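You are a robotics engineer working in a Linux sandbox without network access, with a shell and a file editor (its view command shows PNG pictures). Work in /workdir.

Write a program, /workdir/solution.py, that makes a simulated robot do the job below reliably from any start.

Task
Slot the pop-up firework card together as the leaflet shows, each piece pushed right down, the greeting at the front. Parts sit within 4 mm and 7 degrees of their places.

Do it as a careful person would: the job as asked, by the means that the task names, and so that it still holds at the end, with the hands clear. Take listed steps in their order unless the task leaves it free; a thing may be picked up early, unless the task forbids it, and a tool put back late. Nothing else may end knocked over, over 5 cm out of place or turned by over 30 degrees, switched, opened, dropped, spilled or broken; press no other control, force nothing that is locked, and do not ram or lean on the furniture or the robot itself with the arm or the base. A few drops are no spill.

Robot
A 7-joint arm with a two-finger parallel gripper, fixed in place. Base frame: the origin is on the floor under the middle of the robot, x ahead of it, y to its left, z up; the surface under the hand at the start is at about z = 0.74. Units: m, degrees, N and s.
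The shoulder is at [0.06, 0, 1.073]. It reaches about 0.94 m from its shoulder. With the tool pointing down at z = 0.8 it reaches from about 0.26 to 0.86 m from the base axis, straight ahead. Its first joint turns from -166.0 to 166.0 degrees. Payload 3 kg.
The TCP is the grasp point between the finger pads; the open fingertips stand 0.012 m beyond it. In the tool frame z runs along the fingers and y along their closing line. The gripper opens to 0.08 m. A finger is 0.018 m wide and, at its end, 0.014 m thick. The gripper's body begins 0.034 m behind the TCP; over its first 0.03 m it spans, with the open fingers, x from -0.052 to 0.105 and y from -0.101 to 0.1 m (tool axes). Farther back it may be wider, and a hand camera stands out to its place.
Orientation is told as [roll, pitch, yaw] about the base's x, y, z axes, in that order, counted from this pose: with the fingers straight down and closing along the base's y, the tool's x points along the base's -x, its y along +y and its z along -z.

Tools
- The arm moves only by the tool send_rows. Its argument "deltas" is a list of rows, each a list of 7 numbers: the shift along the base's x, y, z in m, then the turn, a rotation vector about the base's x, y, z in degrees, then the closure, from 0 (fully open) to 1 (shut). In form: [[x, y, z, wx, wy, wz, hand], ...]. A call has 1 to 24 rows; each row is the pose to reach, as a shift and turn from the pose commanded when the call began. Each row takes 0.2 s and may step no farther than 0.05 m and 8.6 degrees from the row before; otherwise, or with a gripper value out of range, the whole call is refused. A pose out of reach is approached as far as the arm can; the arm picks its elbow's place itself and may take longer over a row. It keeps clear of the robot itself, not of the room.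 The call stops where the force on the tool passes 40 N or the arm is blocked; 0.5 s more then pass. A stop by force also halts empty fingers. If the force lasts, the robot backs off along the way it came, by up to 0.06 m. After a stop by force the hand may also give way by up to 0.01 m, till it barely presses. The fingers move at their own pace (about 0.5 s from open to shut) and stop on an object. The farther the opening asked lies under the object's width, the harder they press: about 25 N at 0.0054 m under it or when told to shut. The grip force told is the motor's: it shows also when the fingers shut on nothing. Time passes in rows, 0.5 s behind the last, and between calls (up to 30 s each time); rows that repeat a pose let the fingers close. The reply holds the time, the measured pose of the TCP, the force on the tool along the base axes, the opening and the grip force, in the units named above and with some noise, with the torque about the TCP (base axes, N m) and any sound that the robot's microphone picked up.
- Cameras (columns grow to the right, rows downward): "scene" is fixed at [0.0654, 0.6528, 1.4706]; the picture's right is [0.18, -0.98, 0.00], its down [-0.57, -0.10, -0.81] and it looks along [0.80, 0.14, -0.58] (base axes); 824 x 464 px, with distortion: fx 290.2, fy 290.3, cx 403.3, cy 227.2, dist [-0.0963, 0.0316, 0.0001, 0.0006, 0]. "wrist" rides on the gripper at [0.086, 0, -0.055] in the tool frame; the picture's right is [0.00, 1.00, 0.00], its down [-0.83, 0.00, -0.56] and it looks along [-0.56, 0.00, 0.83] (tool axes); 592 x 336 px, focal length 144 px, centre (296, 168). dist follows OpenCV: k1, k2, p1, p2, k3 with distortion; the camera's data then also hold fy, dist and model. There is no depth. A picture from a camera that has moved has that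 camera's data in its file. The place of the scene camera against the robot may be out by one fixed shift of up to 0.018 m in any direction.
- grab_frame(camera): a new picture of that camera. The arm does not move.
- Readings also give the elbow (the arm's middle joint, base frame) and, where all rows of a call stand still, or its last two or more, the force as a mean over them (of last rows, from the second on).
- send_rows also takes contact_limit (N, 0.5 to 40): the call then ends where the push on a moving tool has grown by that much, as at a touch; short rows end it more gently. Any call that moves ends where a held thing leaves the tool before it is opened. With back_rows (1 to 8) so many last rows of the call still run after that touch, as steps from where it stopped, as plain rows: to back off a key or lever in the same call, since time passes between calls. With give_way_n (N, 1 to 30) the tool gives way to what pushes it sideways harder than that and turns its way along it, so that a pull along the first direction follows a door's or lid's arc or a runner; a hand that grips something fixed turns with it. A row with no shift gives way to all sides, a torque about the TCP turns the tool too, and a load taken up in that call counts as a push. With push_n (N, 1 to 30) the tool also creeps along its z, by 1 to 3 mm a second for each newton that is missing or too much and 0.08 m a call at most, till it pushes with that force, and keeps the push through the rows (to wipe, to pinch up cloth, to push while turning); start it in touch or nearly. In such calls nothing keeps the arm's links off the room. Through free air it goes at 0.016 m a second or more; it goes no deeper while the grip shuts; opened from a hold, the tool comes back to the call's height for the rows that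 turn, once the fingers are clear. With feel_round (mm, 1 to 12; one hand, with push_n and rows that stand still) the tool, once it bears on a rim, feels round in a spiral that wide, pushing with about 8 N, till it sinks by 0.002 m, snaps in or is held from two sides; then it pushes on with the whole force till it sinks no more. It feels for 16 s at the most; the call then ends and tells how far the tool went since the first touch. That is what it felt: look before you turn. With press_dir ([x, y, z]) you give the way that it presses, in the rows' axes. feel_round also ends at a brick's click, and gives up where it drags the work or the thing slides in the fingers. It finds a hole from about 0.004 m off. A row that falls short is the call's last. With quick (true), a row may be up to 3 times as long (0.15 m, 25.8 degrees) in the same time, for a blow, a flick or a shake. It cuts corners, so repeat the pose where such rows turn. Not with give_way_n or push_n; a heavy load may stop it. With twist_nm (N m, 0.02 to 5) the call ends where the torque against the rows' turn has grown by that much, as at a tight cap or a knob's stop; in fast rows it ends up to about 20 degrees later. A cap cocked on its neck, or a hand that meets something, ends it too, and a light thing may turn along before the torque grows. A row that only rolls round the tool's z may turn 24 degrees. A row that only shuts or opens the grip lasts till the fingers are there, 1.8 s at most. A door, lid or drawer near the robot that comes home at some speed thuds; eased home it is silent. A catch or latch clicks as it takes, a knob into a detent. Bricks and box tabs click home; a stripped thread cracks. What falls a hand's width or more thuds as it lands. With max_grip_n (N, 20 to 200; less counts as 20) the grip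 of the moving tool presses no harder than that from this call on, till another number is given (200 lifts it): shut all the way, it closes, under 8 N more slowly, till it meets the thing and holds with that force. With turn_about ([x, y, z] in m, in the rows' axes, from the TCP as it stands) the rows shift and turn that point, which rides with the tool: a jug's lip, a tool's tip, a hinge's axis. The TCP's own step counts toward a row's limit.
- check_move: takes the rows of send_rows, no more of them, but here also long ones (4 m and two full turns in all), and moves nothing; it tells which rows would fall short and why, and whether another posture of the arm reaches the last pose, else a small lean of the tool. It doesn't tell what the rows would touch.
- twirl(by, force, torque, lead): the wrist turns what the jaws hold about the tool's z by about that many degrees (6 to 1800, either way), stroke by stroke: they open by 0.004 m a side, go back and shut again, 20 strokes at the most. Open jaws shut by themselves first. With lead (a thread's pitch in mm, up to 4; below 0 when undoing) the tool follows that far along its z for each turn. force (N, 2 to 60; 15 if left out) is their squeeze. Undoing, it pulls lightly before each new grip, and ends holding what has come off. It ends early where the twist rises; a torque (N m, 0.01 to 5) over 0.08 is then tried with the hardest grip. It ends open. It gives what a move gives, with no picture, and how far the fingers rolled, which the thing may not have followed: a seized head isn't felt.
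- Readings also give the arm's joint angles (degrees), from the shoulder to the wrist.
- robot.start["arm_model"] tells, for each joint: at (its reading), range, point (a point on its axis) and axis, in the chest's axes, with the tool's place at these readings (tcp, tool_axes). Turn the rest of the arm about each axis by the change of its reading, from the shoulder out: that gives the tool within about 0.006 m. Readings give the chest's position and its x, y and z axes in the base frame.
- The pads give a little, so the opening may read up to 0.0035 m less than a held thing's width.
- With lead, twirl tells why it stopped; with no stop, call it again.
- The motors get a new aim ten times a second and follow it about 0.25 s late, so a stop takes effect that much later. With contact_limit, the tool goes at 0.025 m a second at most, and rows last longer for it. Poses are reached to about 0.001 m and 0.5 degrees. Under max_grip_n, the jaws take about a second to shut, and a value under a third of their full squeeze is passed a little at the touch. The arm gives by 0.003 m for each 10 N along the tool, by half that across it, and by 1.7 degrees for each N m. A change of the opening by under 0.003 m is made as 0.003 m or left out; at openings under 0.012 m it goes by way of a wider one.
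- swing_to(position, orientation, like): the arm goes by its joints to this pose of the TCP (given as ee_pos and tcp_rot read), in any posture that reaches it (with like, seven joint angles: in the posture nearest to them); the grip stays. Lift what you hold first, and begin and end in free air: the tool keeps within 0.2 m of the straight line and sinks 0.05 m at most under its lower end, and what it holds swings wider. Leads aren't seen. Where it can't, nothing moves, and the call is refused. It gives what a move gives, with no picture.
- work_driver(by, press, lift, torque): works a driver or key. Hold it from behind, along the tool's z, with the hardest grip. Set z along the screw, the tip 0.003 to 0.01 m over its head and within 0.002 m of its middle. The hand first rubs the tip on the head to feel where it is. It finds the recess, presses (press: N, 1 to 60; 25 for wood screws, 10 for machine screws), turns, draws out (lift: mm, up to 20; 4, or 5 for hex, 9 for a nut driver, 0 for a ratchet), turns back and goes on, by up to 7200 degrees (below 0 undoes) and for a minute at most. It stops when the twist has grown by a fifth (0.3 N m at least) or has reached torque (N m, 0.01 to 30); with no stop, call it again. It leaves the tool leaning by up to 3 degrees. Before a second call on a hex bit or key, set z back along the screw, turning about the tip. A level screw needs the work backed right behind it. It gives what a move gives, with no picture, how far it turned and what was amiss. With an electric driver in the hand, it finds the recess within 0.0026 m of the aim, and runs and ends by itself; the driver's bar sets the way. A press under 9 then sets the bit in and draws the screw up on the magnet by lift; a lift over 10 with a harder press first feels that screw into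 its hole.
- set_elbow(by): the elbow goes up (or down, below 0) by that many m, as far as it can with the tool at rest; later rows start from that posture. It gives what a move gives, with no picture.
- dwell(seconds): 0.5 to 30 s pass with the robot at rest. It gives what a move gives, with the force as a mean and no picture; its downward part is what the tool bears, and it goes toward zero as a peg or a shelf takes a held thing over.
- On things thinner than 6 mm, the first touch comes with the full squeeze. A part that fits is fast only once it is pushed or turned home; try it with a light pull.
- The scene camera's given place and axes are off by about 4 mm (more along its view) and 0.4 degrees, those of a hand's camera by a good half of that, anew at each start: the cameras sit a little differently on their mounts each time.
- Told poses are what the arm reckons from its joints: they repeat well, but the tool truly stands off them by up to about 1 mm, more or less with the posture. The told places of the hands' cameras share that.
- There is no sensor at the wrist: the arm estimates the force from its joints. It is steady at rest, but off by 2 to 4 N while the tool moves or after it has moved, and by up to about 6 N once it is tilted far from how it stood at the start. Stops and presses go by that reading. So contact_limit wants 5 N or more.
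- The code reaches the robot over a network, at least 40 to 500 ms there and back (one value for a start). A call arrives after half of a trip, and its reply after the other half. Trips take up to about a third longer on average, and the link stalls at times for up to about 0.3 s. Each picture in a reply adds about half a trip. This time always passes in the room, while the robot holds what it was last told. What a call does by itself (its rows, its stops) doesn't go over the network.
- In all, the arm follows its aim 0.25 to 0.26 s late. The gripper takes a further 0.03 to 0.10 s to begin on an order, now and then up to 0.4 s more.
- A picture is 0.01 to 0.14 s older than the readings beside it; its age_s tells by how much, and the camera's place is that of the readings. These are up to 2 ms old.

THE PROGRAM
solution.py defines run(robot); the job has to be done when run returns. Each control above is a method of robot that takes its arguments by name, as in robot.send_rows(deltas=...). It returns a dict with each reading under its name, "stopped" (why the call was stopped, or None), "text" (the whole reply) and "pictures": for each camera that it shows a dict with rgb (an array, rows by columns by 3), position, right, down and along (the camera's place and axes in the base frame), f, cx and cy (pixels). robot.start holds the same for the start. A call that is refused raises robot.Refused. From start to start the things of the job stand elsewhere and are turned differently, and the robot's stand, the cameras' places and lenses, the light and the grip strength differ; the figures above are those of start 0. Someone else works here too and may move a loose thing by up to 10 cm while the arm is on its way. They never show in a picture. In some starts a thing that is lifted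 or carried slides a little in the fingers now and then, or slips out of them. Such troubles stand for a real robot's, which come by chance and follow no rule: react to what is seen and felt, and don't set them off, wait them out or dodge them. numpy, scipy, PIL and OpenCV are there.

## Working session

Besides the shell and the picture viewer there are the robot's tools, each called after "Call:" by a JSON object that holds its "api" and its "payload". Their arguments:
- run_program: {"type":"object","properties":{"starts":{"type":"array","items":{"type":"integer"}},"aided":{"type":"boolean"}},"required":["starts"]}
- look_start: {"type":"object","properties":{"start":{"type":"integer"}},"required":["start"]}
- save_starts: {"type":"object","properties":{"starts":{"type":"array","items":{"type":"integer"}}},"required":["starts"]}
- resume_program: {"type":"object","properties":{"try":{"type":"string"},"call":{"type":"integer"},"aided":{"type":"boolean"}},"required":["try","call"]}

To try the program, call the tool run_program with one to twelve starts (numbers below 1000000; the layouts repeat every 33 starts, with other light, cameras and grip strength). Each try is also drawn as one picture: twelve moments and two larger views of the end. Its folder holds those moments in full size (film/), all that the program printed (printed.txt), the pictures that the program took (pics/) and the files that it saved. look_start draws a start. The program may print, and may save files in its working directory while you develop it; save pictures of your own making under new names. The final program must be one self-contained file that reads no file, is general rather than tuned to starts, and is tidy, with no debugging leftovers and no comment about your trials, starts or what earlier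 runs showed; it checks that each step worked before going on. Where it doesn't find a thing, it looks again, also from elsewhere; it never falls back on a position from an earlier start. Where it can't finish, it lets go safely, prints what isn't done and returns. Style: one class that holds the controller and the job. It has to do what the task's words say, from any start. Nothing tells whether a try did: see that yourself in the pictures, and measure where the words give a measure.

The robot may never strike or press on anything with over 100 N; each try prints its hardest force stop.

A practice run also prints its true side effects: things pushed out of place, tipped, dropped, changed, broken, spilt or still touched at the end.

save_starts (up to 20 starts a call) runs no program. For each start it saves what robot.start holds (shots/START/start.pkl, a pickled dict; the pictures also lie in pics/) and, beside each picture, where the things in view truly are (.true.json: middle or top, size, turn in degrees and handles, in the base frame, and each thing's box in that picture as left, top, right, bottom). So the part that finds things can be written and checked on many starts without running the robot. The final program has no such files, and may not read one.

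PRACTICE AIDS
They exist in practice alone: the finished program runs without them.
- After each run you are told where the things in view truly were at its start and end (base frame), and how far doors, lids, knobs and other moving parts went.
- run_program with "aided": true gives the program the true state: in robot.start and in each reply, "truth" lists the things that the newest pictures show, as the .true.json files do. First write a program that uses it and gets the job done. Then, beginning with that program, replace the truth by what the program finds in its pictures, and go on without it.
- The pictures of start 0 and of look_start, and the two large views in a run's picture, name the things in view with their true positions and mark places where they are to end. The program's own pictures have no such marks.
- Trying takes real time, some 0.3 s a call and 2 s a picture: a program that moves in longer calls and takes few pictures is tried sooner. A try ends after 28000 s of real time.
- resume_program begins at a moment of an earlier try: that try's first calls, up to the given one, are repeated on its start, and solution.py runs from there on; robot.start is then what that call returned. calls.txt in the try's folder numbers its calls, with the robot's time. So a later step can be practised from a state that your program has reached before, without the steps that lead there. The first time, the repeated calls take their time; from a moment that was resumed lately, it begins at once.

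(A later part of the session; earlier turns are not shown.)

```bash
cd /workdir && wc -l core.py dev.py && sed -n 1,420p core.py
```

```text
 1263 core.py
  106 dev.py
 1369 total
"""Slots the pop-up firework card together, guided by the wrist camera and by touch.

A pose on the table is (x, y, yaw). In a thing's own frame x points to the right, y to the back
and z up from the table. The hand's frame is the base frame turned with the tool, at the TCP.
"""
import itertools
from functools import partial
from types import SimpleNamespace as Record

import cv2
import numpy as np
from scipy.spatial import ConvexHull, cKDTree
from scipy.spatial.transform import Rotation

MM = 1e-3
UP = np.array([0.0, 0.0, 1.0])
TABLE = 0.74
REACH = 0.78
CLEAR = 0.945
WIDE = 0.08
BODY = 34 * MM

# The leaflet's rows from front to back: name, height in mm, colours from left to right.
LEAFLET = (("short", 63.5, ("pink", "yellow", "teal")),
           ("medium", 89.5, ("yellow", "teal", "pink")),
           ("tall", 115.5, ("teal", "pink", "yellow")))
# For each colour its hue and the least saturation that sets it off from wood and grey.
TINTS = {"pink": (340, 0.15), "yellow": (44, 0.42), "teal": (178, 0.06)}
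HEAD = 17.5 * MM
JOINT = 16 * MM * UP
# Free places left of the cut-out board, where a fallen piece is laid flat and where it is stood up.
LAY, STAND = np.array([-190, -100, 0]) * MM, np.array([-125, -95, 0]) * MM


def heading(yaw):
    return np.array([np.cos(np.radians(yaw)), np.sin(np.radians(yaw)), 0.0])


def wrap(angle, period=360):
    return (angle + period / 2) % period - period / 2


def turned(angles):
    return Rotation.from_euler("xyz", angles, degrees=True)


def to_world(pose, points):
    axes = np.array([heading(pose[2]), heading(pose[2] + 90), UP])
    return np.asarray(points, float) @ axes + [pose[0], pose[1], TABLE]


def to_local(pose, points):
    axes = np.array([heading(pose[2]), heading(pose[2] + 90), UP])
    return (np.asarray(points, float) - [pose[0], pose[1], TABLE]) @ axes.T


def box(x, y, length, width, low, high):
    """The two corners, in m, of a box whose middle, size and heights are in mm."""
    return np.array([[x - length / 2, y - width / 2, low], [x + length / 2, y + width / 2, high]]) * MM


def edge_points(boxes, spacing=3 * MM):
    """Points along the edges of boxes: place, direction, and the way out of the box."""
    found = []
    for corners, axis, (i, j) in itertools.product(boxes, range(3), np.ndindex(2, 2)):
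        a, b = (axis + 1) % 3, (axis + 2) % 3
        low, high = corners[0, axis] + 2 * MM, corners[1, axis] - 2 * MM
        for t in np.linspace(low, high, int(max(high - low, 0) / spacing + 0.99)):
            row = np.zeros((3, 3))
            row[0, [axis, a, b]] = t, corners[i, a], corners[j, b]
            row[1, axis] = 1
            row[2, [a, b]] = 2 * i - 1, 2 * j - 1
            found.append(row)
    return np.array(found)


def blocked(starts, end, boxes):
    """Which of the straight lines from starts to end pass through one of the boxes."""
    step = np.where(np.abs(end - starts) < 1e-9, 1e-9, end - starts)
    t = (np.asarray(boxes)[None] - starts[:, None, None]) / step[:, None, None]
    enter, leave = t.min(2).max(2), t.max(2).min(2)
    return ((leave > np.maximum(enter, 0)) & (enter < 1)).any(1)


def distance(pose, corners, points):
    """The least level distance from a box to the points, negative where one lies inside it."""
    local = to_local(pose, points).reshape(-1, 3)[:, :2]
    out = np.maximum(corners[0, :2] - local, local - corners[1, :2])
    return np.min(np.linalg.norm(np.maximum(out, 0), axis=1) + np.minimum(out.max(1), 0), initial=1.0)


def outline(thing, pose):
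    low, high = thing.boxes[0]
    t = np.linspace(0, 1, 12)[:, None]
    corners = np.array([low, [high[0], low[1], 0], [high[0], high[1], 0], [low[0], high[1], 0]])
    return to_world(pose, np.vstack([a + t * (b - a) for a, b in zip(corners, np.roll(corners, 1, 0))]))


def hand_room(tcp, yaw, tops):
    """The level distance from the gripper's body and camera to the tops that stand as high as they do."""
    tops = tops[tops[:, 2] > tcp[2] + BODY - 6 * MM]
    return min(distance([*tcp[:2], yaw], part, tops) for part in (box(0, 0, 104, 202, 0, 0), box(-81, 0, 58, 110, 0, 0)))


def hand_points(width, slack=6):
    """Points that fill the hand and the way of its fingers, as they close by slack on a thing of this width, in mm."""
    parts = [(box(0, 0, 104, 202, 34, 74), 8), (box(-81, 0, 58, 110, 34, 74), 8)]
    for side, (thickness, low, high) in itertools.product((-1, 1), ((14 + slack, -12, 6), (24 + slack, 6, 34))):
        parts.append((box(0, side * (width + thickness) / 2, 18, thickness, low, high), 5))
    ticks = [[np.linspace(a, b, int((b - a) / (step * MM)) + 2) for a, b in corners.T] for corners, step in parts]
    return np.vstack([np.stack(np.meshgrid(*axes), -1).reshape(-1, 3) for axes in ticks])


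def sunk(points, blocks):
    """How far points have to rise to clear the table and these boxes, each of which comes with its pose."""
    depths = [TABLE - points[:, 2].min()]
    for pose, (low, high) in blocks:
        local = to_local(pose, points)
        over = ((local[:, :2] > low[:2] - 1.5 * MM) & (local[:, :2] < high[:2] + 1.5 * MM)).all(1)
        depths.append(high[2] - local[over, 2].min(initial=1.0))
    return max(depths)


def sample(image, pixels):
    pixels = np.asarray(pixels, np.float32)
    flat = pixels.reshape(len(pixels), -1, 2)
    values = cv2.remap(image, flat, None, cv2.INTER_CUBIC, borderMode=cv2.BORDER_REPLICATE)
    return values.reshape(pixels.shape[:-1] + image.shape[2:])


def make_view(picture, gap):
    """A wrist picture, balanced on the grey of the room, with its slopes in linear light."""
    rgb = picture["rgb"].astype(np.float32)
    room = rgb[:210].reshape(-1, 3)
    room = room[room.sum(1) > 0.6 * np.median(room.sum(1))]
    warmth = (room[:, 0] - room[:, 2]) / room.sum(1)
    rgb = rgb / np.median(room[warmth <= np.percentile(warmth, 40)], 0)
    tones = cv2.GaussianBlur(cv2.cvtColor(rgb ** 2.2 / 2.2, cv2.COLOR_RGB2YCrCb), (0, 0), 0.6)
    return Record(rgb=rgb, light=cv2.GaussianBlur(rgb.mean(2), (0, 0), 2) + 0.1, slopes=np.gradient(tones, axis=(1, 0)),
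                  gap=gap, f=picture["f"], centre=np.array([picture["cx"], picture["cy"]]) - 0.5,
                  place=np.array(picture["position"], float),
                  axes=np.array([picture["right"], picture["down"], picture["along"]], float))


def camera(view, mount):
    """The camera's place and axes; mount is its shift and turn from where it is told to sit."""
    return view.place + mount[:3] @ view.axes, Rotation.from_rotvec(mount[3:], degrees=True).as_matrix().T @ view.axes


def project(view, mount, points):
    place, axes = camera(view, mount)
    local = (points - place) @ axes.T
    return view.centre + view.f * local[..., :2] / np.maximum(local[..., 2:], 1e-3)


def in_sight(view, pixels):
    """Which pixels lie in the picture and are not covered by the gripper."""
    u, v = np.abs(pixels[..., 0] - view.centre[0]), pixels[..., 1] - view.centre[1]
    finger = (v > 36) & (u > 690 * view.gap - 5) & (u < 28 + 790 * view.gap + (v - 36) * (0.5 + 5.3 * view.gap))
    return (u < view.centre[0] - 5) & (v > 5 - view.centre[1]) & (v < 118) & ~finger


def wood(rgb):
    return np.clip(((rgb[..., 0] - rgb[..., 2]) / (rgb.sum(-1) + 0.3) - 0.05) / 0.03, -1, 1)


def navy(rgb):
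    return np.clip(np.minimum((0.55 - rgb[..., :2].mean(-1)) / 0.15, (rgb[..., 2] - rgb[..., 0] + 0.05) / 0.05), -1, 1)


def cream(rgb, width):
    """Whitish strips, less than so many pixels wide, that are brighter than what lies to either side."""
    red, blue = rgb[..., 0], rgb[..., 2]
    crest = cv2.morphologyEx(blue, cv2.MORPH_TOPHAT, cv2.getStructuringElement(cv2.MORPH_ELLIPSE, (width, width)))
    return np.tanh(crest / 0.22) * np.clip((0.27 - np.abs(blue / (np.abs(red) + 0.01) - 0.97)) / 0.12, 0, 1)


def dark(rgb):
    return np.clip((0.75 - rgb[..., :2].min(-1)) / 0.3, 0, 1)


def tinted(rgb, colour):
    hue, saturation, value = np.moveaxis(cv2.cvtColor(np.maximum(rgb, 0), cv2.COLOR_RGB2HSV), -1, 0)
    middle, least = TINTS[colour]
    return (np.clip((35 - np.abs(wrap(hue - middle))) / 15, 0, 1) * np.clip((saturation - least) / 0.18, 0, 1)
            * np.clip((value - 0.1) / 0.1, 0, 1))


def visible_edges(view, mount, thing, pose, rough):
    """The edge points of a thing that this view shows, with their pixels and outward normals."""
    place, along, out = np.moveaxis(thing.edges, 1, 0)
    eye = to_local(pose, camera(view, mount)[0])
    lifted = place + 0.3 * MM * out * np.where(place[:, 2:] < 1e-6, [1, 1, -1], 1)
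    pixels = project(view, mount, to_world(pose, place))
    tangent = project(view, mount, to_world(pose, place + MM * along)) - pixels
    length = np.linalg.norm(tangent, axis=1)
    normal = tangent[:, ::-1] * [1, -1] / np.maximum(length, 1e-9)[:, None]
    outward = project(view, mount, to_world(pose, place + 0.1 * MM * out)) - pixels
    normal *= np.where((outward * normal).sum(1) < 0, -1, 1)[:, None]
    faces = ((eye - place) * out > 0).sum(1)
    creases = len(thing.boxes) > 1 and not rough
    keep = in_sight(view, pixels) & ~blocked(lifted, eye, thing.boxes) & (length > 0.1) & ((faces == 1) | (creases & (faces == 2)))
    if rough:
        keep &= place[:, 2] <= thing.boxes[0][1, 2]
        keep &= (np.abs(place[:, :2]) > thing.boxes[0][1, :2] - MM).any(1)
    place, pixels, normal = place[keep], pixels[keep], normal[keep]
    keep = np.ones(len(place), bool)
    if creases and len(place):
        i, j = cKDTree(pixels).query_pairs(3.5, output_type="ndarray").T
        apart = np.abs(((pixels[i] - pixels[j]) * normal[i]).sum(1))
        crowded = (np.abs((normal[i] * normal[j]).sum(1)) > 0.9) & (apart > 0.3) & (apart < 2.5)
        keep[i[crowded]] = keep[j[crowded]] = False
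    return place[keep], pixels[keep], normal[keep]


def find_edges(view, pixels, normal, reach, material=None):
    """For each point the offset along its normal to the best step in the picture, and that step's height.

    With a material, the step sought is the one where that material ends.
    """
    steps = np.arange(-reach, reach + 0.01, 0.25)
    line = pixels[:, None] + steps[:, None] * normal[:, None]
    if material:
        inner, outer = (material(sample(view.rgb, line + side * normal[:, None])) for side in (-1.5, 1.5))
        height = 0.1 * cv2.GaussianBlur(np.maximum(inner - outer, 0), (13, 1), 3)
    else:
        slope = sum(sample(view.slopes[k], line) * normal[:, None, k:k + 1] for k in (0, 1))
        height = np.linalg.norm(slope, axis=2) / sample(view.light, pixels)[:, None]
    peak = (height[:, 1:-1] >= height[:, :-2]) & (height[:, 1:-1] > height[:, 2:])
    best = np.argmax(peak * height[:, 1:-1] * np.exp(-(steps[1:-1] / reach) ** 2), 1)
    rows = np.arange(len(best))
    a, b, c = (height[rows, best + k] for k in range(3))
    return steps[best + 1] + 0.125 * np.clip((a - c) / np.minimum(a - 2 * b + c, -1e-9), -1, 1), b * peak[rows, best]


def fit(thing, pose, views, mount, rough=(), fine=(4, 2.5, 1.5, 1.5), calibrate=False):
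    """Moves a thing until its edges lie on those of the views; gives pose, mount and the share of edges found."""
    x = np.r_[pose, mount]
    free = 9 if calibrate else 3
    scale = np.array([MM, MM, 0.3, MM, MM, MM, 0.2, 0.2, 0.2])[:free]
    prior = np.array([0.01, 0.01, 0.01, 0.1, 0.1, 0.1, 0.25, 0.25, 0.25])[:free]
    share = 0.0
    for reach, material in [(r, thing.material) for r in rough] + [(r, None) for r in fine]:
        matches, height = [], []
        for view in views:
            place, pixels, normal = visible_edges(view, x[3:], thing, x[:3], material is not None)
            if len(place):
                offset, step = find_edges(view, pixels, normal, reach, material)
                matches.append((view, place, pixels + offset[:, None] * normal, normal))
                height.extend(step)
        if len(height) < 60:
            return x[:3], x[3:], 0.0

        def misses(x):
            return np.concatenate([((project(view, x[3:], to_world(x[:3], place)) - seen) * normal).sum(1)
                                   for view, place, seen, normal in matches])

        height = np.array(height)
        slopes = np.array([misses(x + np.pad(step, (0, 9 - free))) - misses(x) for step in np.diag(scale)]).T
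        for _ in range(5):
            miss = misses(x)
            weight = height ** 2 / (height ** 2 + 0.05 ** 2) / (1 + (miss / (0.25 * reach)) ** 2) ** 2
            pull = prior * np.r_[0, 0, 0, x[3:free] / scale[3:]]
            x[:free] -= scale * np.linalg.solve(slopes.T @ (slopes * weight[:, None]) + np.diag(prior),
                                                slopes.T @ (weight * miss) + pull)
        share = float(np.mean((np.abs(misses(x)) < 0.6) & (height > 0.02)))
    return x[:3], x[3:], share


def search(thing, views, mount, centre, radius, cell=4 * MM):
    """The likeliest places and yaws of a thing, judged by its material in a plan of the table."""
    size = thing.boxes[0][1]
    ticks = np.arange(-radius - 0.2, radius + 0.2, cell)
    x, y = np.meshgrid(ticks + centre[0], ticks + centre[1])
    total, seen = np.zeros(x.shape), np.zeros(x.shape)
    for view in views:
        pixels = project(view, mount, np.dstack([x, y, np.full(x.shape, TABLE + min(size[2], 0.025))]))
        shown = in_sight(view, pixels)
        total += shown * thing.material(sample(view.rgb, pixels))
        seen += shown
    plan = np.float32(total / np.maximum(seen, 1))
    dx, dy = np.meshgrid(*[np.arange(-48, 49) * cell] * 2)
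    yaws, scores = np.arange(0, 180, 5), []
    for yaw in yaws:
        c, s = heading(yaw)[:2]
        beyond = np.maximum(np.abs(dx * c + dy * s) - size[0], np.abs(dy * c - dx * s) - size[1])
        inside, rim, ring = beyond < 0, (beyond < 0) & (beyond > -0.016), (beyond > 0) & (beyond < 0.02)
        scores.append(cv2.filter2D(plan, -1, np.float32(inside / inside.sum() + rim / rim.sum() - 2 * ring / ring.sum()) / 4))
    best, turn = np.max(scores, 0), np.argmax(scores, 0)
    best[np.hypot(x - centre[0], y - centre[1]) > radius] = -1
    poses = []
    while len(poses) < 4 and best.max() > 0.3:
        i = np.unravel_index(np.argmax(best), best.shape)
        poses.append(np.array([x[i], y[i], yaws[turn[i]]]))
        best[np.hypot(x - x[i], y - y[i]) < 0.08] = -1
    return poses


def overlap(view, mount, mask, points, outward):
    """How well sets of contour points part a mask's inside from its outside, from -1 to 1."""
    inner, outer = (project(view, mount, points + side * outward) for side in (-1, 1))
    return np.mean((sample(mask, inner) - sample(mask, outer)) * in_sight(view, inner), -1)


def find_top(views, mount, pose, place, piece, span=12):
    """How well the top of an upright piece shows near where it should, and how far off it is along x and y."""
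    shifts = np.array([(x, y, 0) for x, y in itertools.product(np.arange(-span, span + 0.1, 0.75), repeat=2)]) * MM
    points, outward = np.moveaxis(piece.contour[piece.contour[:, 0, 2] > piece.height - 1.8 * HEAD], 1, 0)
    points = to_world(pose, place + shifts[:, None] + points)
    outward = outward @ [heading(pose[2]), heading(pose[2] + 90), UP]
    scores = []
    for view in views:
        eye = to_local(pose, camera(view, mount)[0]) - place - piece.height * UP
        shown = in_sight(view, project(view, mount, points)).mean()
        if abs(eye[1]) > 0.35 * np.linalg.norm(eye) and shown > 0.6:
            mask = cv2.GaussianBlur(piece.material(view.rgb), (0, 0), 0.7)
            scores.append(np.mean([overlap(view, mount, mask, points, r * MM * outward) for r in (2, 3.8)], 0) / shown)
    score = np.mean(scores, 0) if scores else np.zeros(len(shifts))
    weight = np.exp((score - score.max()) / 0.02)
    return score.max(), weight @ shifts / weight.sum()


def find_loose(views, mount, sign, centre, twins):
    """Searches near a centre for the sign of a fallen piece, leaving out the outlines of the twins that share it.

    Gives how well it shows, the place of the piece's foot and its rotation.
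    """
    def scores(places, turns, bands):
        axes = turns.as_matrix().transpose(0, 2, 1)
        points = places[:, None] + (sign.contour[:, 0] - sign.pivot) @ axes
        fits = [overlap(view, mount, mask, points, band * MM * sign.contour[:, 1] @ axes)
                for view, mask in zip(views, masks) for band in bands]
        return np.mean(fits, 0) - 10 * np.maximum(TABLE - points[..., 2].min(1), 0)

    random, masks = np.random.default_rng(0), []
    for view in views:
        mask = sign.material(view.rgb)
        for twin in twins:
            corners = [np.int32(project(view, mount, twin).round())]
            mask = cv2.polylines(cv2.fillPoly(mask, corners, 0), corners, True, 0, 5 - 2 * sign.upright)
        masks.append(cv2.GaussianBlur(mask, (0, 0), 0.7))
    grid = np.mgrid[-160:160:4, -160:160:4, 2:130:4].reshape(3, 80, -1).transpose(1, 2, 0) * MM + [*centre[:2], TABLE]
    shown = [sample(cv2.GaussianBlur(mask, (0, 0), 2.5 - sign.upright), project(view, mount, grid)) for view, mask in zip(views, masks)]
    solid = np.maximum(np.sort(shown, 0)[:len(views) // 2 + 1].mean(0).ravel(), 1e-3) ** 4
    places = random.choice(grid.reshape(-1, 3), 6000, p=solid / solid.sum())
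    turns, play = Rotation.random(len(places), random), np.array([2, 2, 6])
    if sign.upright:
        turns, play = turned(random.normal(size=places.shape) ** 3 * [0, 5, 1000]), np.array([0, 0.7, 0.7])
    best = scores(places, turns, (3.8,))
    for count, rounds, spread, bands in ((300, 16, 5, (3.8,)), (40, 40, 2.5, (3.8,)), (10, 100, 1, (2, 3.8))):
        keep = np.argsort(-best)[:count]
        places, turns = places[keep], turns[keep]
        for _ in range(rounds):
            parents = np.tile(np.arange(count), 7)
            steps = spread * random.uniform(0.1, 1, (7 * count, 1)) ** 2 * random.normal(size=(7 * count, 6))
            steps[-count:] = random.normal(size=(count, 1)) * [26, 0, 0, 0, 0, 0] if sign.upright else [0, 0, 0, 0, 90, 0]
            steps[:count] = 0
            places = places[parents] + turns[parents].apply(steps[:, :3] * MM)
            turns = turns[parents] * Rotation.from_rotvec(steps[:, 3:] * play, degrees=True)
            best = scores(places, turns, bands)
            keep = np.argmax(best.reshape(7, count), 0) * count + np.arange(count)
            places, turns, best = places[keep], turns[keep], best[keep]
    i = np.argmax(best)
    return best[i], places[i] - turns[i].apply(sign.pivot), turns[i]


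def find_slide(view, mount, tcp, angles, piece, foot):
    """How a held piece has moved in the fingers: forward, up, and its pitch about the TCP in degrees.

    The camera sees the piece edge-on, as a light or dark strip whose two ends tell this.
    """
    def ends(slide):
        moved = turned((0, slide[2], 0)).apply(piece.ends + foot) + [slide[0], 0, slide[1]]
        return project(view, mount, tcp + turned(angles).apply(moved))

    def solve(spread, seen):
        slide, used = np.zeros(3), slice(2 - len(seen), 2)
        for _ in range(3):
            slopes = np.array([(ends(slide + 0.1 * step) - ends(slide))[used] @ way * 10 for step in np.diag(spread)]).T
            miss = (seen - ends(slide)[used]) @ way + slopes @ (slide / spread)
            slide = spread * (slopes.T @ np.linalg.solve(slopes @ slopes.T + 0.3 ** 2 * np.eye(len(seen)), miss))
        return slide

    def end(guess, outward, reach):
        for span, material in ((reach, lambda rgb: shade * np.log(np.abs(rgb.mean(-1)) + 0.05)), (1.5, None)):
            guess = guess + find_edges(view, guess[None], outward[None], span, material)[0] * outward
        return guess

    shade = -1 if piece.material is dark else 1
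    doubt = 1 if piece.lost is None else 3
    loose, firm = np.array([0.5 * doubt * MM, 5 * MM, 2.0]), doubt * np.array([0.4 * MM, 0.35 * MM, 0.2])
    bottom, top = ends([0, -4 * MM, 0])
    way = (top - bottom) / np.linalg.norm(top - bottom)
    top = end(top, way, 18)
    bottom = end(ends(solve(loose * [1, 1, 0.1], np.array([top])))[0], -way, 5)
    slide = solve(loose, np.array([bottom, top]))
    return slide if slide[1] < -1.5 * MM or abs(slide[2] * foot[2]) > 0.09 else solve(firm, np.array([bottom, top]))


def in_hand(tcp, axes, point, up):
    """Where a point of a gripped piece lies in the hand's frame, and the hand's pitch at which its up is upright."""
    point, up = axes.inv().apply([point - tcp, up])
    return point * [1, 0, 1], -np.degrees(np.arctan2(up[0], up[2]))


def make_thing(name, material, boxes, handle=None):
    """A thing on the table. handle is where along y it may be pinched, and how wide it is there, in mm."""
    return Record(name=name, material=material, boxes=boxes, edges=edge_points(boxes), handle=handle, pose=None)


def make_contour(corners, spacing=6):
    """Points and outward normals along an upright polygon, whose corners (x, z) are in mm and go round clockwise."""
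    corners, contour = np.insert(corners, 1, 0, axis=1), []
    for a, b in zip(corners, np.roll(corners, -1, 0)):
        length = np.linalg.norm(b - a)
        contour += [((a + t * (b - a)) * MM, np.cross(b - a, [0, 1, 0]) / length)
                    for count in [round(length / spacing)] for t in (np.arange(count) + 0.5) / max(count, 1)]
    return np.array(contour)
```

```bash
cd /workdir && sed -n 420,830p core.py
```

```text
def make_piece(name, material, holder, home, slot, size, depth, turn=180, lean=0):
    """A flat piece; lengths in mm. depth is that of the grip under its top, turn the hand's yaw on holder and base.

    From the middle of its foot are told: its ends, the corners between which the camera sees it in the fingers;
    its holds (x, z, the axis along which the fingers close, width); and its signs, the outlines by which it is found.
    """
    width, height = size
    holds, signs = [(0, height - depth - 4, 1, 3)], []
    if height < 35:
        notches = [(x + side * 2.2, z) for x in (-39, -13, 13, 39) for side, z in ((-1, 28), (-1, 16), (1, 16), (1, 28))]
        corners = [(-68.5, 0), (-68.5, 28), *notches, (68.5, 28), (68.5, 0)]
        ends = [corners[0], (-9, height)]
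        holds += [(x, 14, 2, 28) for x in (0, -26, 26, -52, 52)]
        teeth = np.reshape([x for x, z in corners if z == 28], (-1, 2))
        crest = np.vstack([make_contour([(a, -1.4), (a, 1.4), (b, 1.4), (b, -1.4)], 4) for a, b in teeth])
        crest = crest[..., [0, 2, 1]] * [[1], [0.6]] + [height * MM * UP, np.zeros(3)]
        signs = [Record(contour=crest, material=partial(material, width=5), pivot=height * MM * UP, upright=True)]
        material = partial(material, width=31)
    elif width > 35:
        notches = [(x + side * 2.2, z) for x in (40, 0, -40) for side, z in ((1, 0), (1, 16), (-1, 16), (-1, 0))]
        corners = [(-width / 2, 0), (-width / 2, height), (width / 2, height), (width / 2, 0), *notches]
        ends = [corners[0], corners[2]]
    else:
        half = [(11, 0), (11, 24), (3.5, 24)] + [16.2 * heading(a)[:2] + [0, height - 17.5] for a in range(-78, 90, 24)]
        corners = [(-x, z) for x, z in half] + half[::-1]
        ends = [corners[0], (-8.75, height - 2.35)]
        waists = [(height - 42, 7)] * (height > 80) + [(height - 17.5, 35), (12, 22)]
        holds += [(0, z, 0, across) for z, across in waists] + [(0, z, 1, 3) for z, _ in waists]
    contour = make_contour(corners)
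    signs.append(Record(contour=contour, material=material, pivot=(height / 2 if width > 35 else height - 17.5) * MM * UP, upright=False))
    return Record(name=name, material=material, holder=holder, home=np.r_[home, 9] * MM, slot=np.array(slot) * MM, turn=turn,
                  width=width * MM, height=height * MM, depth=depth * MM, ends=np.insert(ends, 1, 0, axis=1) * MM,
                  contour=contour, signs=signs, holds=holds, lean=lean, placed=False, lost=None)


class CardBuilder:
    """Moves the arm, keeps track of the things on the table and builds the card."""

    def __init__(self, robot):
        self.robot, self.state = robot, robot.start
        self.shoulder = np.array(robot.start["chest position"]) + [0.06, 0, 0]
        self.opening, self.mount, self.held, self.foot = WIDE, np.zeros(6), None, np.zeros(3)
        self.base = make_thing("base", navy, [box(0, 0, 133, 125, 0, 50)])
        self.board = make_thing("cut-out board", wood, [box(0, 0, 210, 220, 0, 9)] + [
            box(x, y, 34, 16, 9, 23) for x in (-66, 0, 66) for y in (-75, 0, 75)], (-75, 34))
        self.rack = make_thing("strut board", wood, [box(0, 0, 190, 250, 0, 9), box(0, 85, 133, 16, 9, 23)] + [
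            box(x, -40, 16, 148.5, 9, 23) for x in (-60, 0, 60)], (-85, 16))
        self.struts = [make_piece(f"{side} strut", cream, self.rack, (60 * i, -40), (40 * i, 0.6, 22), (137, 28), -1, 90)
                       for side, i in (("left", -1), ("middle", 0), ("right", 1))]
        self.cutouts = [make_piece(f"{size} {colour} cut-out", partial(tinted, colour=colour), self.board,
                                   (66 * (i - 1), 75 * (row - 1)), (40 * (i - 1), 26 * row - 38.4, 26), (35, height), 5, lean=3 * (row > 0))
                        for row, (size, height, colours) in enumerate(LEAFLET) for i, colour in enumerate(colours)]
        self.backdrop = make_piece("backdrop", dark, self.rack, (0, 85), (0, 39.6, 26), (121, 138), 8)
        self.pieces = self.struts + self.cutouts + [self.backdrop]

    # The arm

    @property
    def tcp(self):
        return np.array(self.state["ee_pos"], float)

    @property
    def angles(self):
        return np.array(self.state["tcp_rot"], float)

    def azimuth(self, point):
        return np.degrees(np.arctan2(point[1] - self.shoulder[1], point[0] - self.shoulder[0]))

    def radius(self, point):
        return np.hypot(point[0] - self.shoulder[0], point[1] - self.shoulder[1])

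    def wrist_turn(self, point, yaw):
        """The hand's yaw against the arm's plane, counted through the middle of the wrist's range."""
        return 45 + wrap(yaw - self.azimuth(point) - 45)

    def send(self, rows, **limits):
        rows = [[float(value) for value in (*row, 1 - self.opening / WIDE)] for row in rows]
        self.state = self.robot.send_rows(deltas=rows, **limits)
        if self.held and self.state["finger_gap"] < 1.2 * MM:
            piece, self.held = self.held, None
            piece.lost = self.tcp
            raise LookupError(f"the {piece.name} slipped out of the fingers")
        return not self.state["stopped"]

    def calls_to(self, goal, angles, step, turn):
        """The rows, call by call, of the straight way to a pose from the measured one."""
        goal, angles, start, first = np.array(goal, float), np.array(angles, float), self.tcp, self.angles
        angles[2] = self.azimuth(goal) + self.wrist_turn(goal, angles[2])
        first[2] = self.azimuth(start) + self.wrist_turn(start, first[2])
        count = int(max(np.linalg.norm(goal - start) / step, np.abs(angles - first).sum() / turn)) + 1
        path = [(start + t * (goal - start), turned(first + t * (angles - first))) for t in np.linspace(0, 1, count + 1)]
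        return [[(*(p - path[i][0]), *(r * path[i][1].inv()).as_rotvec(degrees=True)) for p, r in path[i + 1:i + 23]]
                for i in range(0, count, 22)]

    def reaches(self, goal, angles):
        rows = [[*map(float, row), 0.5] for row in self.calls_to(goal, angles, 0.1, 25)[0]]
        return "would fall short" not in self.robot.check_move(deltas=rows)["text"]

    def move(self, goal, angles, step=0.035, turn=7.0, **limits):
        done = all(self.send(rows, **limits) for rows in self.calls_to(goal, angles, step, turn))
        return done and np.linalg.norm(self.tcp - goal) < 5 * MM

    def go(self, goal, angles, **pace):
        if not self.move(goal, angles, **pace):
            raise RuntimeError(f"the hand did not get to {np.round(goal, 3)}: {self.state['stopped'] or 'out of reach'}")

    def nudge(self, shift, rows=1, **limits):
        return self.send([(*(np.asarray(shift) * (i + 1) / rows), 0, 0, 0) for i in range(rows)], **limits)

    def fingers(self, opening):
        self.opening = opening
        self.send([np.zeros(6)] * 3)
        return self.state["finger_gap"]

    def pinch(self, width):
        """Shuts the fingers in steps on a thing that stands firm, so that they don't strike it."""
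        for opening in (width + 7 * MM, width + 3.5 * MM, width + 0.3 * MM):
            self.fingers(opening)
        return self.fingers(0) > width / 2

    def rise(self, height):
        if height > self.tcp[2] + 2 * MM:
            self.go([*self.tcp[:2], height], self.angles)

    def travel(self, goal, angles, height=CLEAR):
        """Goes up, across at a height that clears everything on the table, and down."""
        if np.linalg.norm(self.tcp[:2] - goal[:2]) > 8 * MM or abs(wrap(self.angles[2] - angles[2])) > 5:
            self.rise(height)
            self.go([*goal[:2], max(height, goal[2])], angles)
        if abs(self.tcp[2] - goal[2]) > 2 * MM or np.linalg.norm(self.tcp[:2] - goal[:2]) > 1 * MM:
            self.go(goal, angles)

    # Looking

    def look(self):
        return make_view(self.robot.grab_frame(camera="wrist")["pictures"]["wrist"], self.state["finger_gap"])

    def look_at(self, point, yaw, back, height):
        """A view from behind a point along this yaw, with the hand turned as near to it as the wrist allows."""
        eye = np.r_[point[:2], height] - (back + 0.086) * heading(yaw)
        yaw = self.azimuth(eye) + np.clip(self.wrist_turn(eye, yaw), -90, 180)
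        goal = eye + 0.086 * heading(yaw)
        goal -= max(self.radius(goal) - REACH + 0.03, 0) * heading(self.azimuth(goal))
        self.travel(goal, (0, 0, yaw), min(CLEAR, max(height, self.tcp[2])) if self.held is None else CLEAR)
        return self.look()

    def locate(self, thing, views, centre, radius):
        """Searches the views for a thing; a known one keeps the nearest of the yaws in which it looks alike."""
        fits = []
        for guess in search(thing, views, self.mount, centre, radius):
            guess = fit(thing, guess, views, self.mount, rough=(14, 10, 6), fine=())[0]
            fits += [fit(thing, guess + [0, 0, turn], views, self.mount, rough=(8, 4), calibrate=not self.mount.any())
                     for turn in range(0, 360 if thing is self.rack else 180, 90)]
        pose, _, share = max(fits, key=lambda result: result[2], default=(None, None, 0))
        if share < (0.7 if thing is self.base else 0.55):
            return False
        if thing.pose is not None and thing is not self.rack:
            pose[2] = thing.pose[2] + wrap(pose[2] - thing.pose[2], 180)
        thing.pose = pose
        return True

    def track(self, thing, view, steady=2 * MM):
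        """Updates a thing's pose from a near view, and tells whether it still stood where it was thought to."""
        pose, _, share = fit(thing, thing.pose, [view], self.mount)
        if share < 0.9:
            other, _, more = fit(thing, thing.pose, [view], self.mount, rough=(12, 8, 4))
            pose, share = (other, more) if more > share + 0.08 else (pose, share)
        shift = np.abs(outline(thing, pose) - outline(thing, thing.pose)).max()
        if share > 0.55 and shift < 12 * MM:
            thing.pose = pose
            return shift < steady
        self.rise(CLEAR + (self.held.height if self.held else 0) * 0.7)
        self.find_again(thing)
        return False

    def find_again(self, thing):
        views = [self.look()]
        for turn in (0, 70, -50, None):
            if self.locate(thing, views, thing.pose, 0.2):
                return
            if turn is not None:
                views.append(self.look_at(thing.pose, self.azimuth(thing.pose) + turn, 0.1, 1.03))
        raise RuntimeError(f"the {thing.name} is no longer to be seen")

    def survey(self):
        """Finds the base, calibrates the camera on it, and then finds the boards."""
        first, views = self.azimuth(self.tcp), []
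        for azimuth in (first, first / 2 + 10, 20, 45, -10, 70, 30):
            views = views[-1:] + [self.look_at(self.shoulder + 0.47 * heading(azimuth), azimuth, 0, 1.05)]
            if len(views) > 1 and self.locate(self.base, views, self.shoulder + 0.35 * heading(azimuth), 0.55):
                views = self.calibrate()
                if views:
                    break
        else:
            raise RuntimeError("the base is nowhere to be seen")
        for thing in (self.board, self.rack):
            for turn in (60, -60, 0, None):
                if self.locate(thing, views, self.base.pose, 0.5):
                    break
                if turn is None:
                    raise RuntimeError(f"the {thing.name} is nowhere to be seen")
                views = views[-2:] + [self.look_at(self.base.pose, self.azimuth(self.base.pose) + turn, 0.03, 1.03)]

    def calibrate(self):
        """Turns the hand above the base at two heights and solves for how the camera sits on its mount."""
        pose, mount, views = self.base.pose, self.mount, []
        for height, turns in ((0.98, (-90, 0, 90, 180)), (0.88, (180, 90, 0, -90))):
            views += [self.look_at(self.base.pose, self.azimuth(pose) + turn, 0, height) for turn in turns]
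            pose, mount, share = fit(self.base, pose, views, mount, fine=(6, 4, 2.5, 1.5, 1.5), calibrate=True)
            if share < 0.85:
                return []
        self.base.pose, self.mount = pose, mount
        return views[:4]

    def greeting(self, side):
        """How much brighter than its ends the middle of the base's front (-1) or back (1) wall is, through its print."""
        for _ in range(3):
            view = self.look_at(self.base.pose, self.base.pose[2] - 90 * side, 0.09, 0.92)
            if self.track(self.base, view):
                break
        x, z = np.meshgrid(np.linspace(-0.055, 0.055, 110), np.linspace(0.022, 0.03, 9))
        wall = to_world(self.base.pose, np.dstack([x, np.full(x.shape, 0.0625 * side), z]))
        red = sample(view.rgb, project(view, self.mount, wall))[..., 0] + 0.02
        return red[np.abs(x) < 0.028].mean() / red[np.abs(x) > 0.036].mean()

    def read_colours(self):
        """Finds which end of the cut-out board is its front, and which colour stands in which pocket."""
        views = []
        for turn in (-20, 25, 0):
            views.append(self.look_at(self.board.pose, self.azimuth(self.board.pose) + turn, 0.17, 0.97))
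            if not self.track(self.board, views[-1], 8 * MM):
                views = []
            readings = []
            for half in (0, 180):
                pose, homes, scores = self.board.pose + [0, 0, half], [], []
                for row in (self.cutouts[i:i + 3] for i in (0, 3, 6)):
                    pockets = [np.r_[x * MM, row[0].home[1:]] for x in (-66, 0, 66)]
                    match = [[find_top(views, self.mount, pose, pocket, piece, 4.5)[0] for pocket in pockets] for piece in row]
                    order = max(itertools.permutations(range(3)), key=lambda o: sum(m[k] for m, k in zip(match, o)))
                    homes += [pockets[k] for k in order]
                    scores += [m[k] for m, k in zip(match, order)]
                readings.append((min(scores), pose, homes))
            score, pose, homes = max(readings, key=lambda reading: reading[0])
            if score > 0.25:
                self.board.pose = pose
                for piece, home in zip(self.cutouts, homes):
                    piece.home = home
                return
        raise RuntimeError("the nine cut-outs are not all to be seen on their board")

    # Making room

    def grip_point(self, piece, pose, place):
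        return to_world(pose, place + (piece.height - piece.depth) * UP)

    def where(self, piece):
        return (self.base.pose, piece.slot) if piece.placed else (piece.holder.pose, piece.home)

    def tops(self, pieces):
        """Points along the top edges of these pieces, where they now stand."""
        points = [np.zeros((0, 3))]
        for piece in pieces:
            pose, place = self.where(piece)
            points.append(to_world(pose, place + piece.height * UP + np.linspace(-0.5, 0.5, 7)[:, None] * piece.width * heading(piece.turn)))
        return np.vstack(points)

    def on_table(self, point):
        """How far a point lies inside the area that the things covered at first."""
        return -np.max(self.hull[:, :2] @ point[:2] + self.hull[:, 2])

    def handle(self, holder):
        return np.array([0, holder.handle[0], 25]) * MM

    def holder_spot(self, pieces, base):
        """The nearest pose of their board that brings these pieces within reach and leaves the base room."""
        holder = pieces[0].holder
        now = holder.pose
        beyond = max(self.radius(to_world(now, piece.home)) for piece in pieces) - REACH
        if beyond <= 0:
            return now
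        card = np.vstack([self.tops([p for p in self.cutouts if p.placed]), outline(self.base, self.base.pose) + 50 * MM * UP])
        options = []
        for way, turn, extra in itertools.product(range(-60, 61, 10), (0, -10, 10), (4 * MM, 10 * MM, 20 * MM)):
            shift = -(beyond / np.cos(np.radians(way)) + extra) * heading(self.azimuth(to_world(now, pieces[-1].home)) + way)
            pose = now + [*shift[:2], turn]
            if max(self.radius(to_world(pose, piece.home)) for piece in pieces) < REACH:
                room = self.on_table(pose) - 15 * MM
                if base is not None:
                    room = min([room, hand_room(to_world(pose, self.handle(holder)), pose[2] + 90, card)] + [
                        distance(now + t * (pose - now), holder.boxes[0], outline(self.base, base)) for t in (0.5, 1)])
                options.append((min(room, 20 * MM) - 0.2 * np.linalg.norm(shift) - abs(turn) * 0.3 * MM, room, pose))
        _, room, pose = max(options, key=lambda option: option[0], default=(0, -1, now))
        if room < 2 * MM and base is not None:
            raise RuntimeError(f"there is no room to bring the {pieces[0].name} within reach")
        return pose

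    def base_spot(self, yaw):
        """The pose near the base's own that leaves the hand and the boards the most room."""
        now, later = self.base.pose, self.holder_spot([self.backdrop], None)
        first = self.tops(self.cutouts + [self.backdrop])
        options = []
        for x, y in itertools.product(np.arange(-45, 46, 5) * MM, np.arange(-45, 11, 5) * MM):
            pose = np.r_[(now + x * heading(yaw) + y * heading(yaw + 90))[:2], yaw]
            middle = to_world(pose, [0, 0, 0])
            rooms = [distance(thing.pose, thing.boxes[0], middle) - 85 * MM for thing in (self.board, self.rack)]
            rooms += [distance(later, self.rack.boxes[0], outline(self.base, pose)), REACH - 0.03 - self.radius(pose),
                      self.on_table(pose) - min(self.on_table(now) - 20 * MM, 45 * MM), 68 * MM - np.hypot(x, y)]
            rooms += [hand_room(self.grip_point(piece, pose, piece.slot), yaw + piece.turn, first)
                      for piece in self.struts[::2] + self.cutouts[:3:2]]
            options.append((min(min(rooms), 25 * MM) - 0.15 * np.hypot(x, y), pose))
        return max(options, key=lambda option: option[0])[1]

    def slide(self, thing, spot, turn, width, goal, lift):
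        """Pinches a thing at a spot of its own frame and takes it along the table to a new pose."""
        opening = width + 17 * MM
        self.fingers(opening)
        for _ in range(4):
            start = thing.pose
            self.travel(to_world(start, spot + 0.11 * UP), (0, 0, start[2] + turn))
            if self.track(thing, self.look()):
                break
            if np.abs(outline(thing, thing.pose) - outline(thing, start)).max() > 10 * MM:
                return
        start = thing.pose
        self.go(to_world(start, spot + 0.035 * UP), (0, 0, start[2] + turn))
        if self.move(to_world(start, spot), (0, 0, start[2] + turn), step=5 * MM, contact_limit=8) and self.pinch(width):
            change = np.r_[goal[:2] - start[:2], wrap(goal[2] - start[2])]
            count = int(max(np.linalg.norm(change[:2]) / (6 * MM), abs(change[2]) / 4)) + 1
            path = [(start, lift)] + [(start + change * (i + 1) / count, lift) for i in range(count)] + [(start + change, 0)]
            origin, yaw = to_world(start, spot), start[2]
            for i in range(0, len(path), 20):
                part = [(to_world(pose, spot + height * UP), pose[2]) for pose, height in path[i:i + 20]]
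                if not self.send([(*(point - origin), 0, 0, angle - yaw) for point, angle in part], contact_limit=15):
                    break
                origin, yaw = part[-1]
            yaw = start[2] + wrap(self.angles[2] - turn - start[2])
            thing.pose = np.r_[(self.tcp - to_world([0, 0, yaw], spot))[:2], yaw]
        self.fingers(opening)
        self.go(self.tcp + 0.03 * UP, self.angles, step=0.01)
        self.rise(TABLE + spot[2] + 0.11)
        self.track(thing, self.look())

    def face_front(self):
        """Turns the base, stroke by stroke, until its greeting faces the way the cut-outs do."""
        front, back = self.greeting(-1), self.greeting(1)
        if back > front:
            self.base.pose[2] += 180
        goal = self.base_spot(self.board.pose[2])
        behind = self.base.pose[:2] @ heading(goal[2] + 90)[:2] + 0.165
        for _ in range(8):
            now = self.base.pose
            left = wrap(goal[2] - now[2])
            if abs(left) < 8 and np.linalg.norm(goal[:2] - now[:2]) < 8 * MM:
                break
            fence = [to_world([0, 0, goal[2]], [x, behind, 0.15]) for x in np.arange(-1, 1, 0.02)]
            tops = np.vstack([self.tops(self.cutouts + [self.backdrop]), fence])
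            strokes = []
            for wall, side, share in itertools.product(range(0, 360, 90), (90, -90), (1, 0.8, 0.6, 0.45, 0.3, 0)):
                spot = (61 if wall % 180 else 65) * MM * heading(wall) + 20 * MM * heading(wall + 90) * (wall % 180 > 0) + 44 * MM * UP
                end = np.r_[goal[:2], now[2] + share * left]
                path = [now + t * (end - now) for t in np.linspace(0, 1, 9)]
                wrist = [self.wrist_turn(to_world(pose, spot), pose[2] + wall + side) for pose in path]
                if -95 < min(wrist) and max(wrist) < 185 and np.abs(np.diff(wrist)).max() < 90:
                    room = min(min(hand_room(to_world(pose, spot), pose[2] + wall + side, tops),
                                   REACH + 0.01 - self.radius(to_world(pose, spot))) for pose in path)
                    gain = share * abs(left) + 1000 * np.linalg.norm(goal[:2] - now[:2])
                    if room > 3 * MM and gain > 6:
                        strokes.append((min(room, 15 * MM) / MM * 8 + gain + room / MM * 0.1, spot, wall + side, end))
            if not strokes:
                break
            _, spot, turn, end = max(strokes, key=lambda stroke: stroke[0])
            self.slide(self.base, spot, turn, 3 * MM, end, 2 * MM)
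        if abs(wrap(goal[2] - self.base.pose[2])) > 25 or self.greeting(-1) < 1.2:
            raise RuntimeError("the greeting could not be brought to the front")

    def shift(self, holder, plan):
        """Draws a board along the table until it stands where the plan wants it."""
        for _ in range(3):
            goal = plan()
            if np.abs(outline(holder, goal) - outline(holder, holder.pose)).max() < 4 * MM:
                return
            self.slide(holder, self.handle(holder), 90, holder.handle[1] * MM, goal, 0)

    # Building

    def take(self, piece):
        """Picks a piece from its holder, and gives the place of its foot in the hand's frame."""
        holder, opening = piece.holder, 20 * MM
        row = [p for p in self.pieces if p.height == piece.height and not p.placed]
        for _ in range(6):
            self.shift(holder, lambda: self.holder_spot(row, self.base.pose))
            self.fingers(opening)
            point = self.grip_point(piece, holder.pose, piece.home)
            self.travel(np.r_[point[:2], max(point[2] + 0.045, 0.89)], (0, 0, holder.pose[2] + piece.turn))
            if not self.track(holder, self.look()):
                continue
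            angles = np.array([0, 0, holder.pose[2] + piece.turn])
            point = self.grip_point(piece, holder.pose, piece.home) + MM * heading(angles[2]) * (holder is self.board)
            self.go(point + 0.028 * UP, angles)
            if self.move(point, angles, step=5 * MM, contact_limit=8):
                if 1.5 * MM < self.fingers(0) < 5 * MM:
                    foot = turned(self.angles).inv().apply(to_world(holder.pose, piece.home) - self.tcp)
                    self.held, foot[1] = piece, 0
                    self.nudge(0.032 * UP, 6)
                    return foot
            self.fingers(opening)
            self.go(self.tcp + 0.045 * UP, self.angles, step=0.01)
        raise RuntimeError(f"the {piece.name} could not be picked up")

    def bring(self, piece):
```

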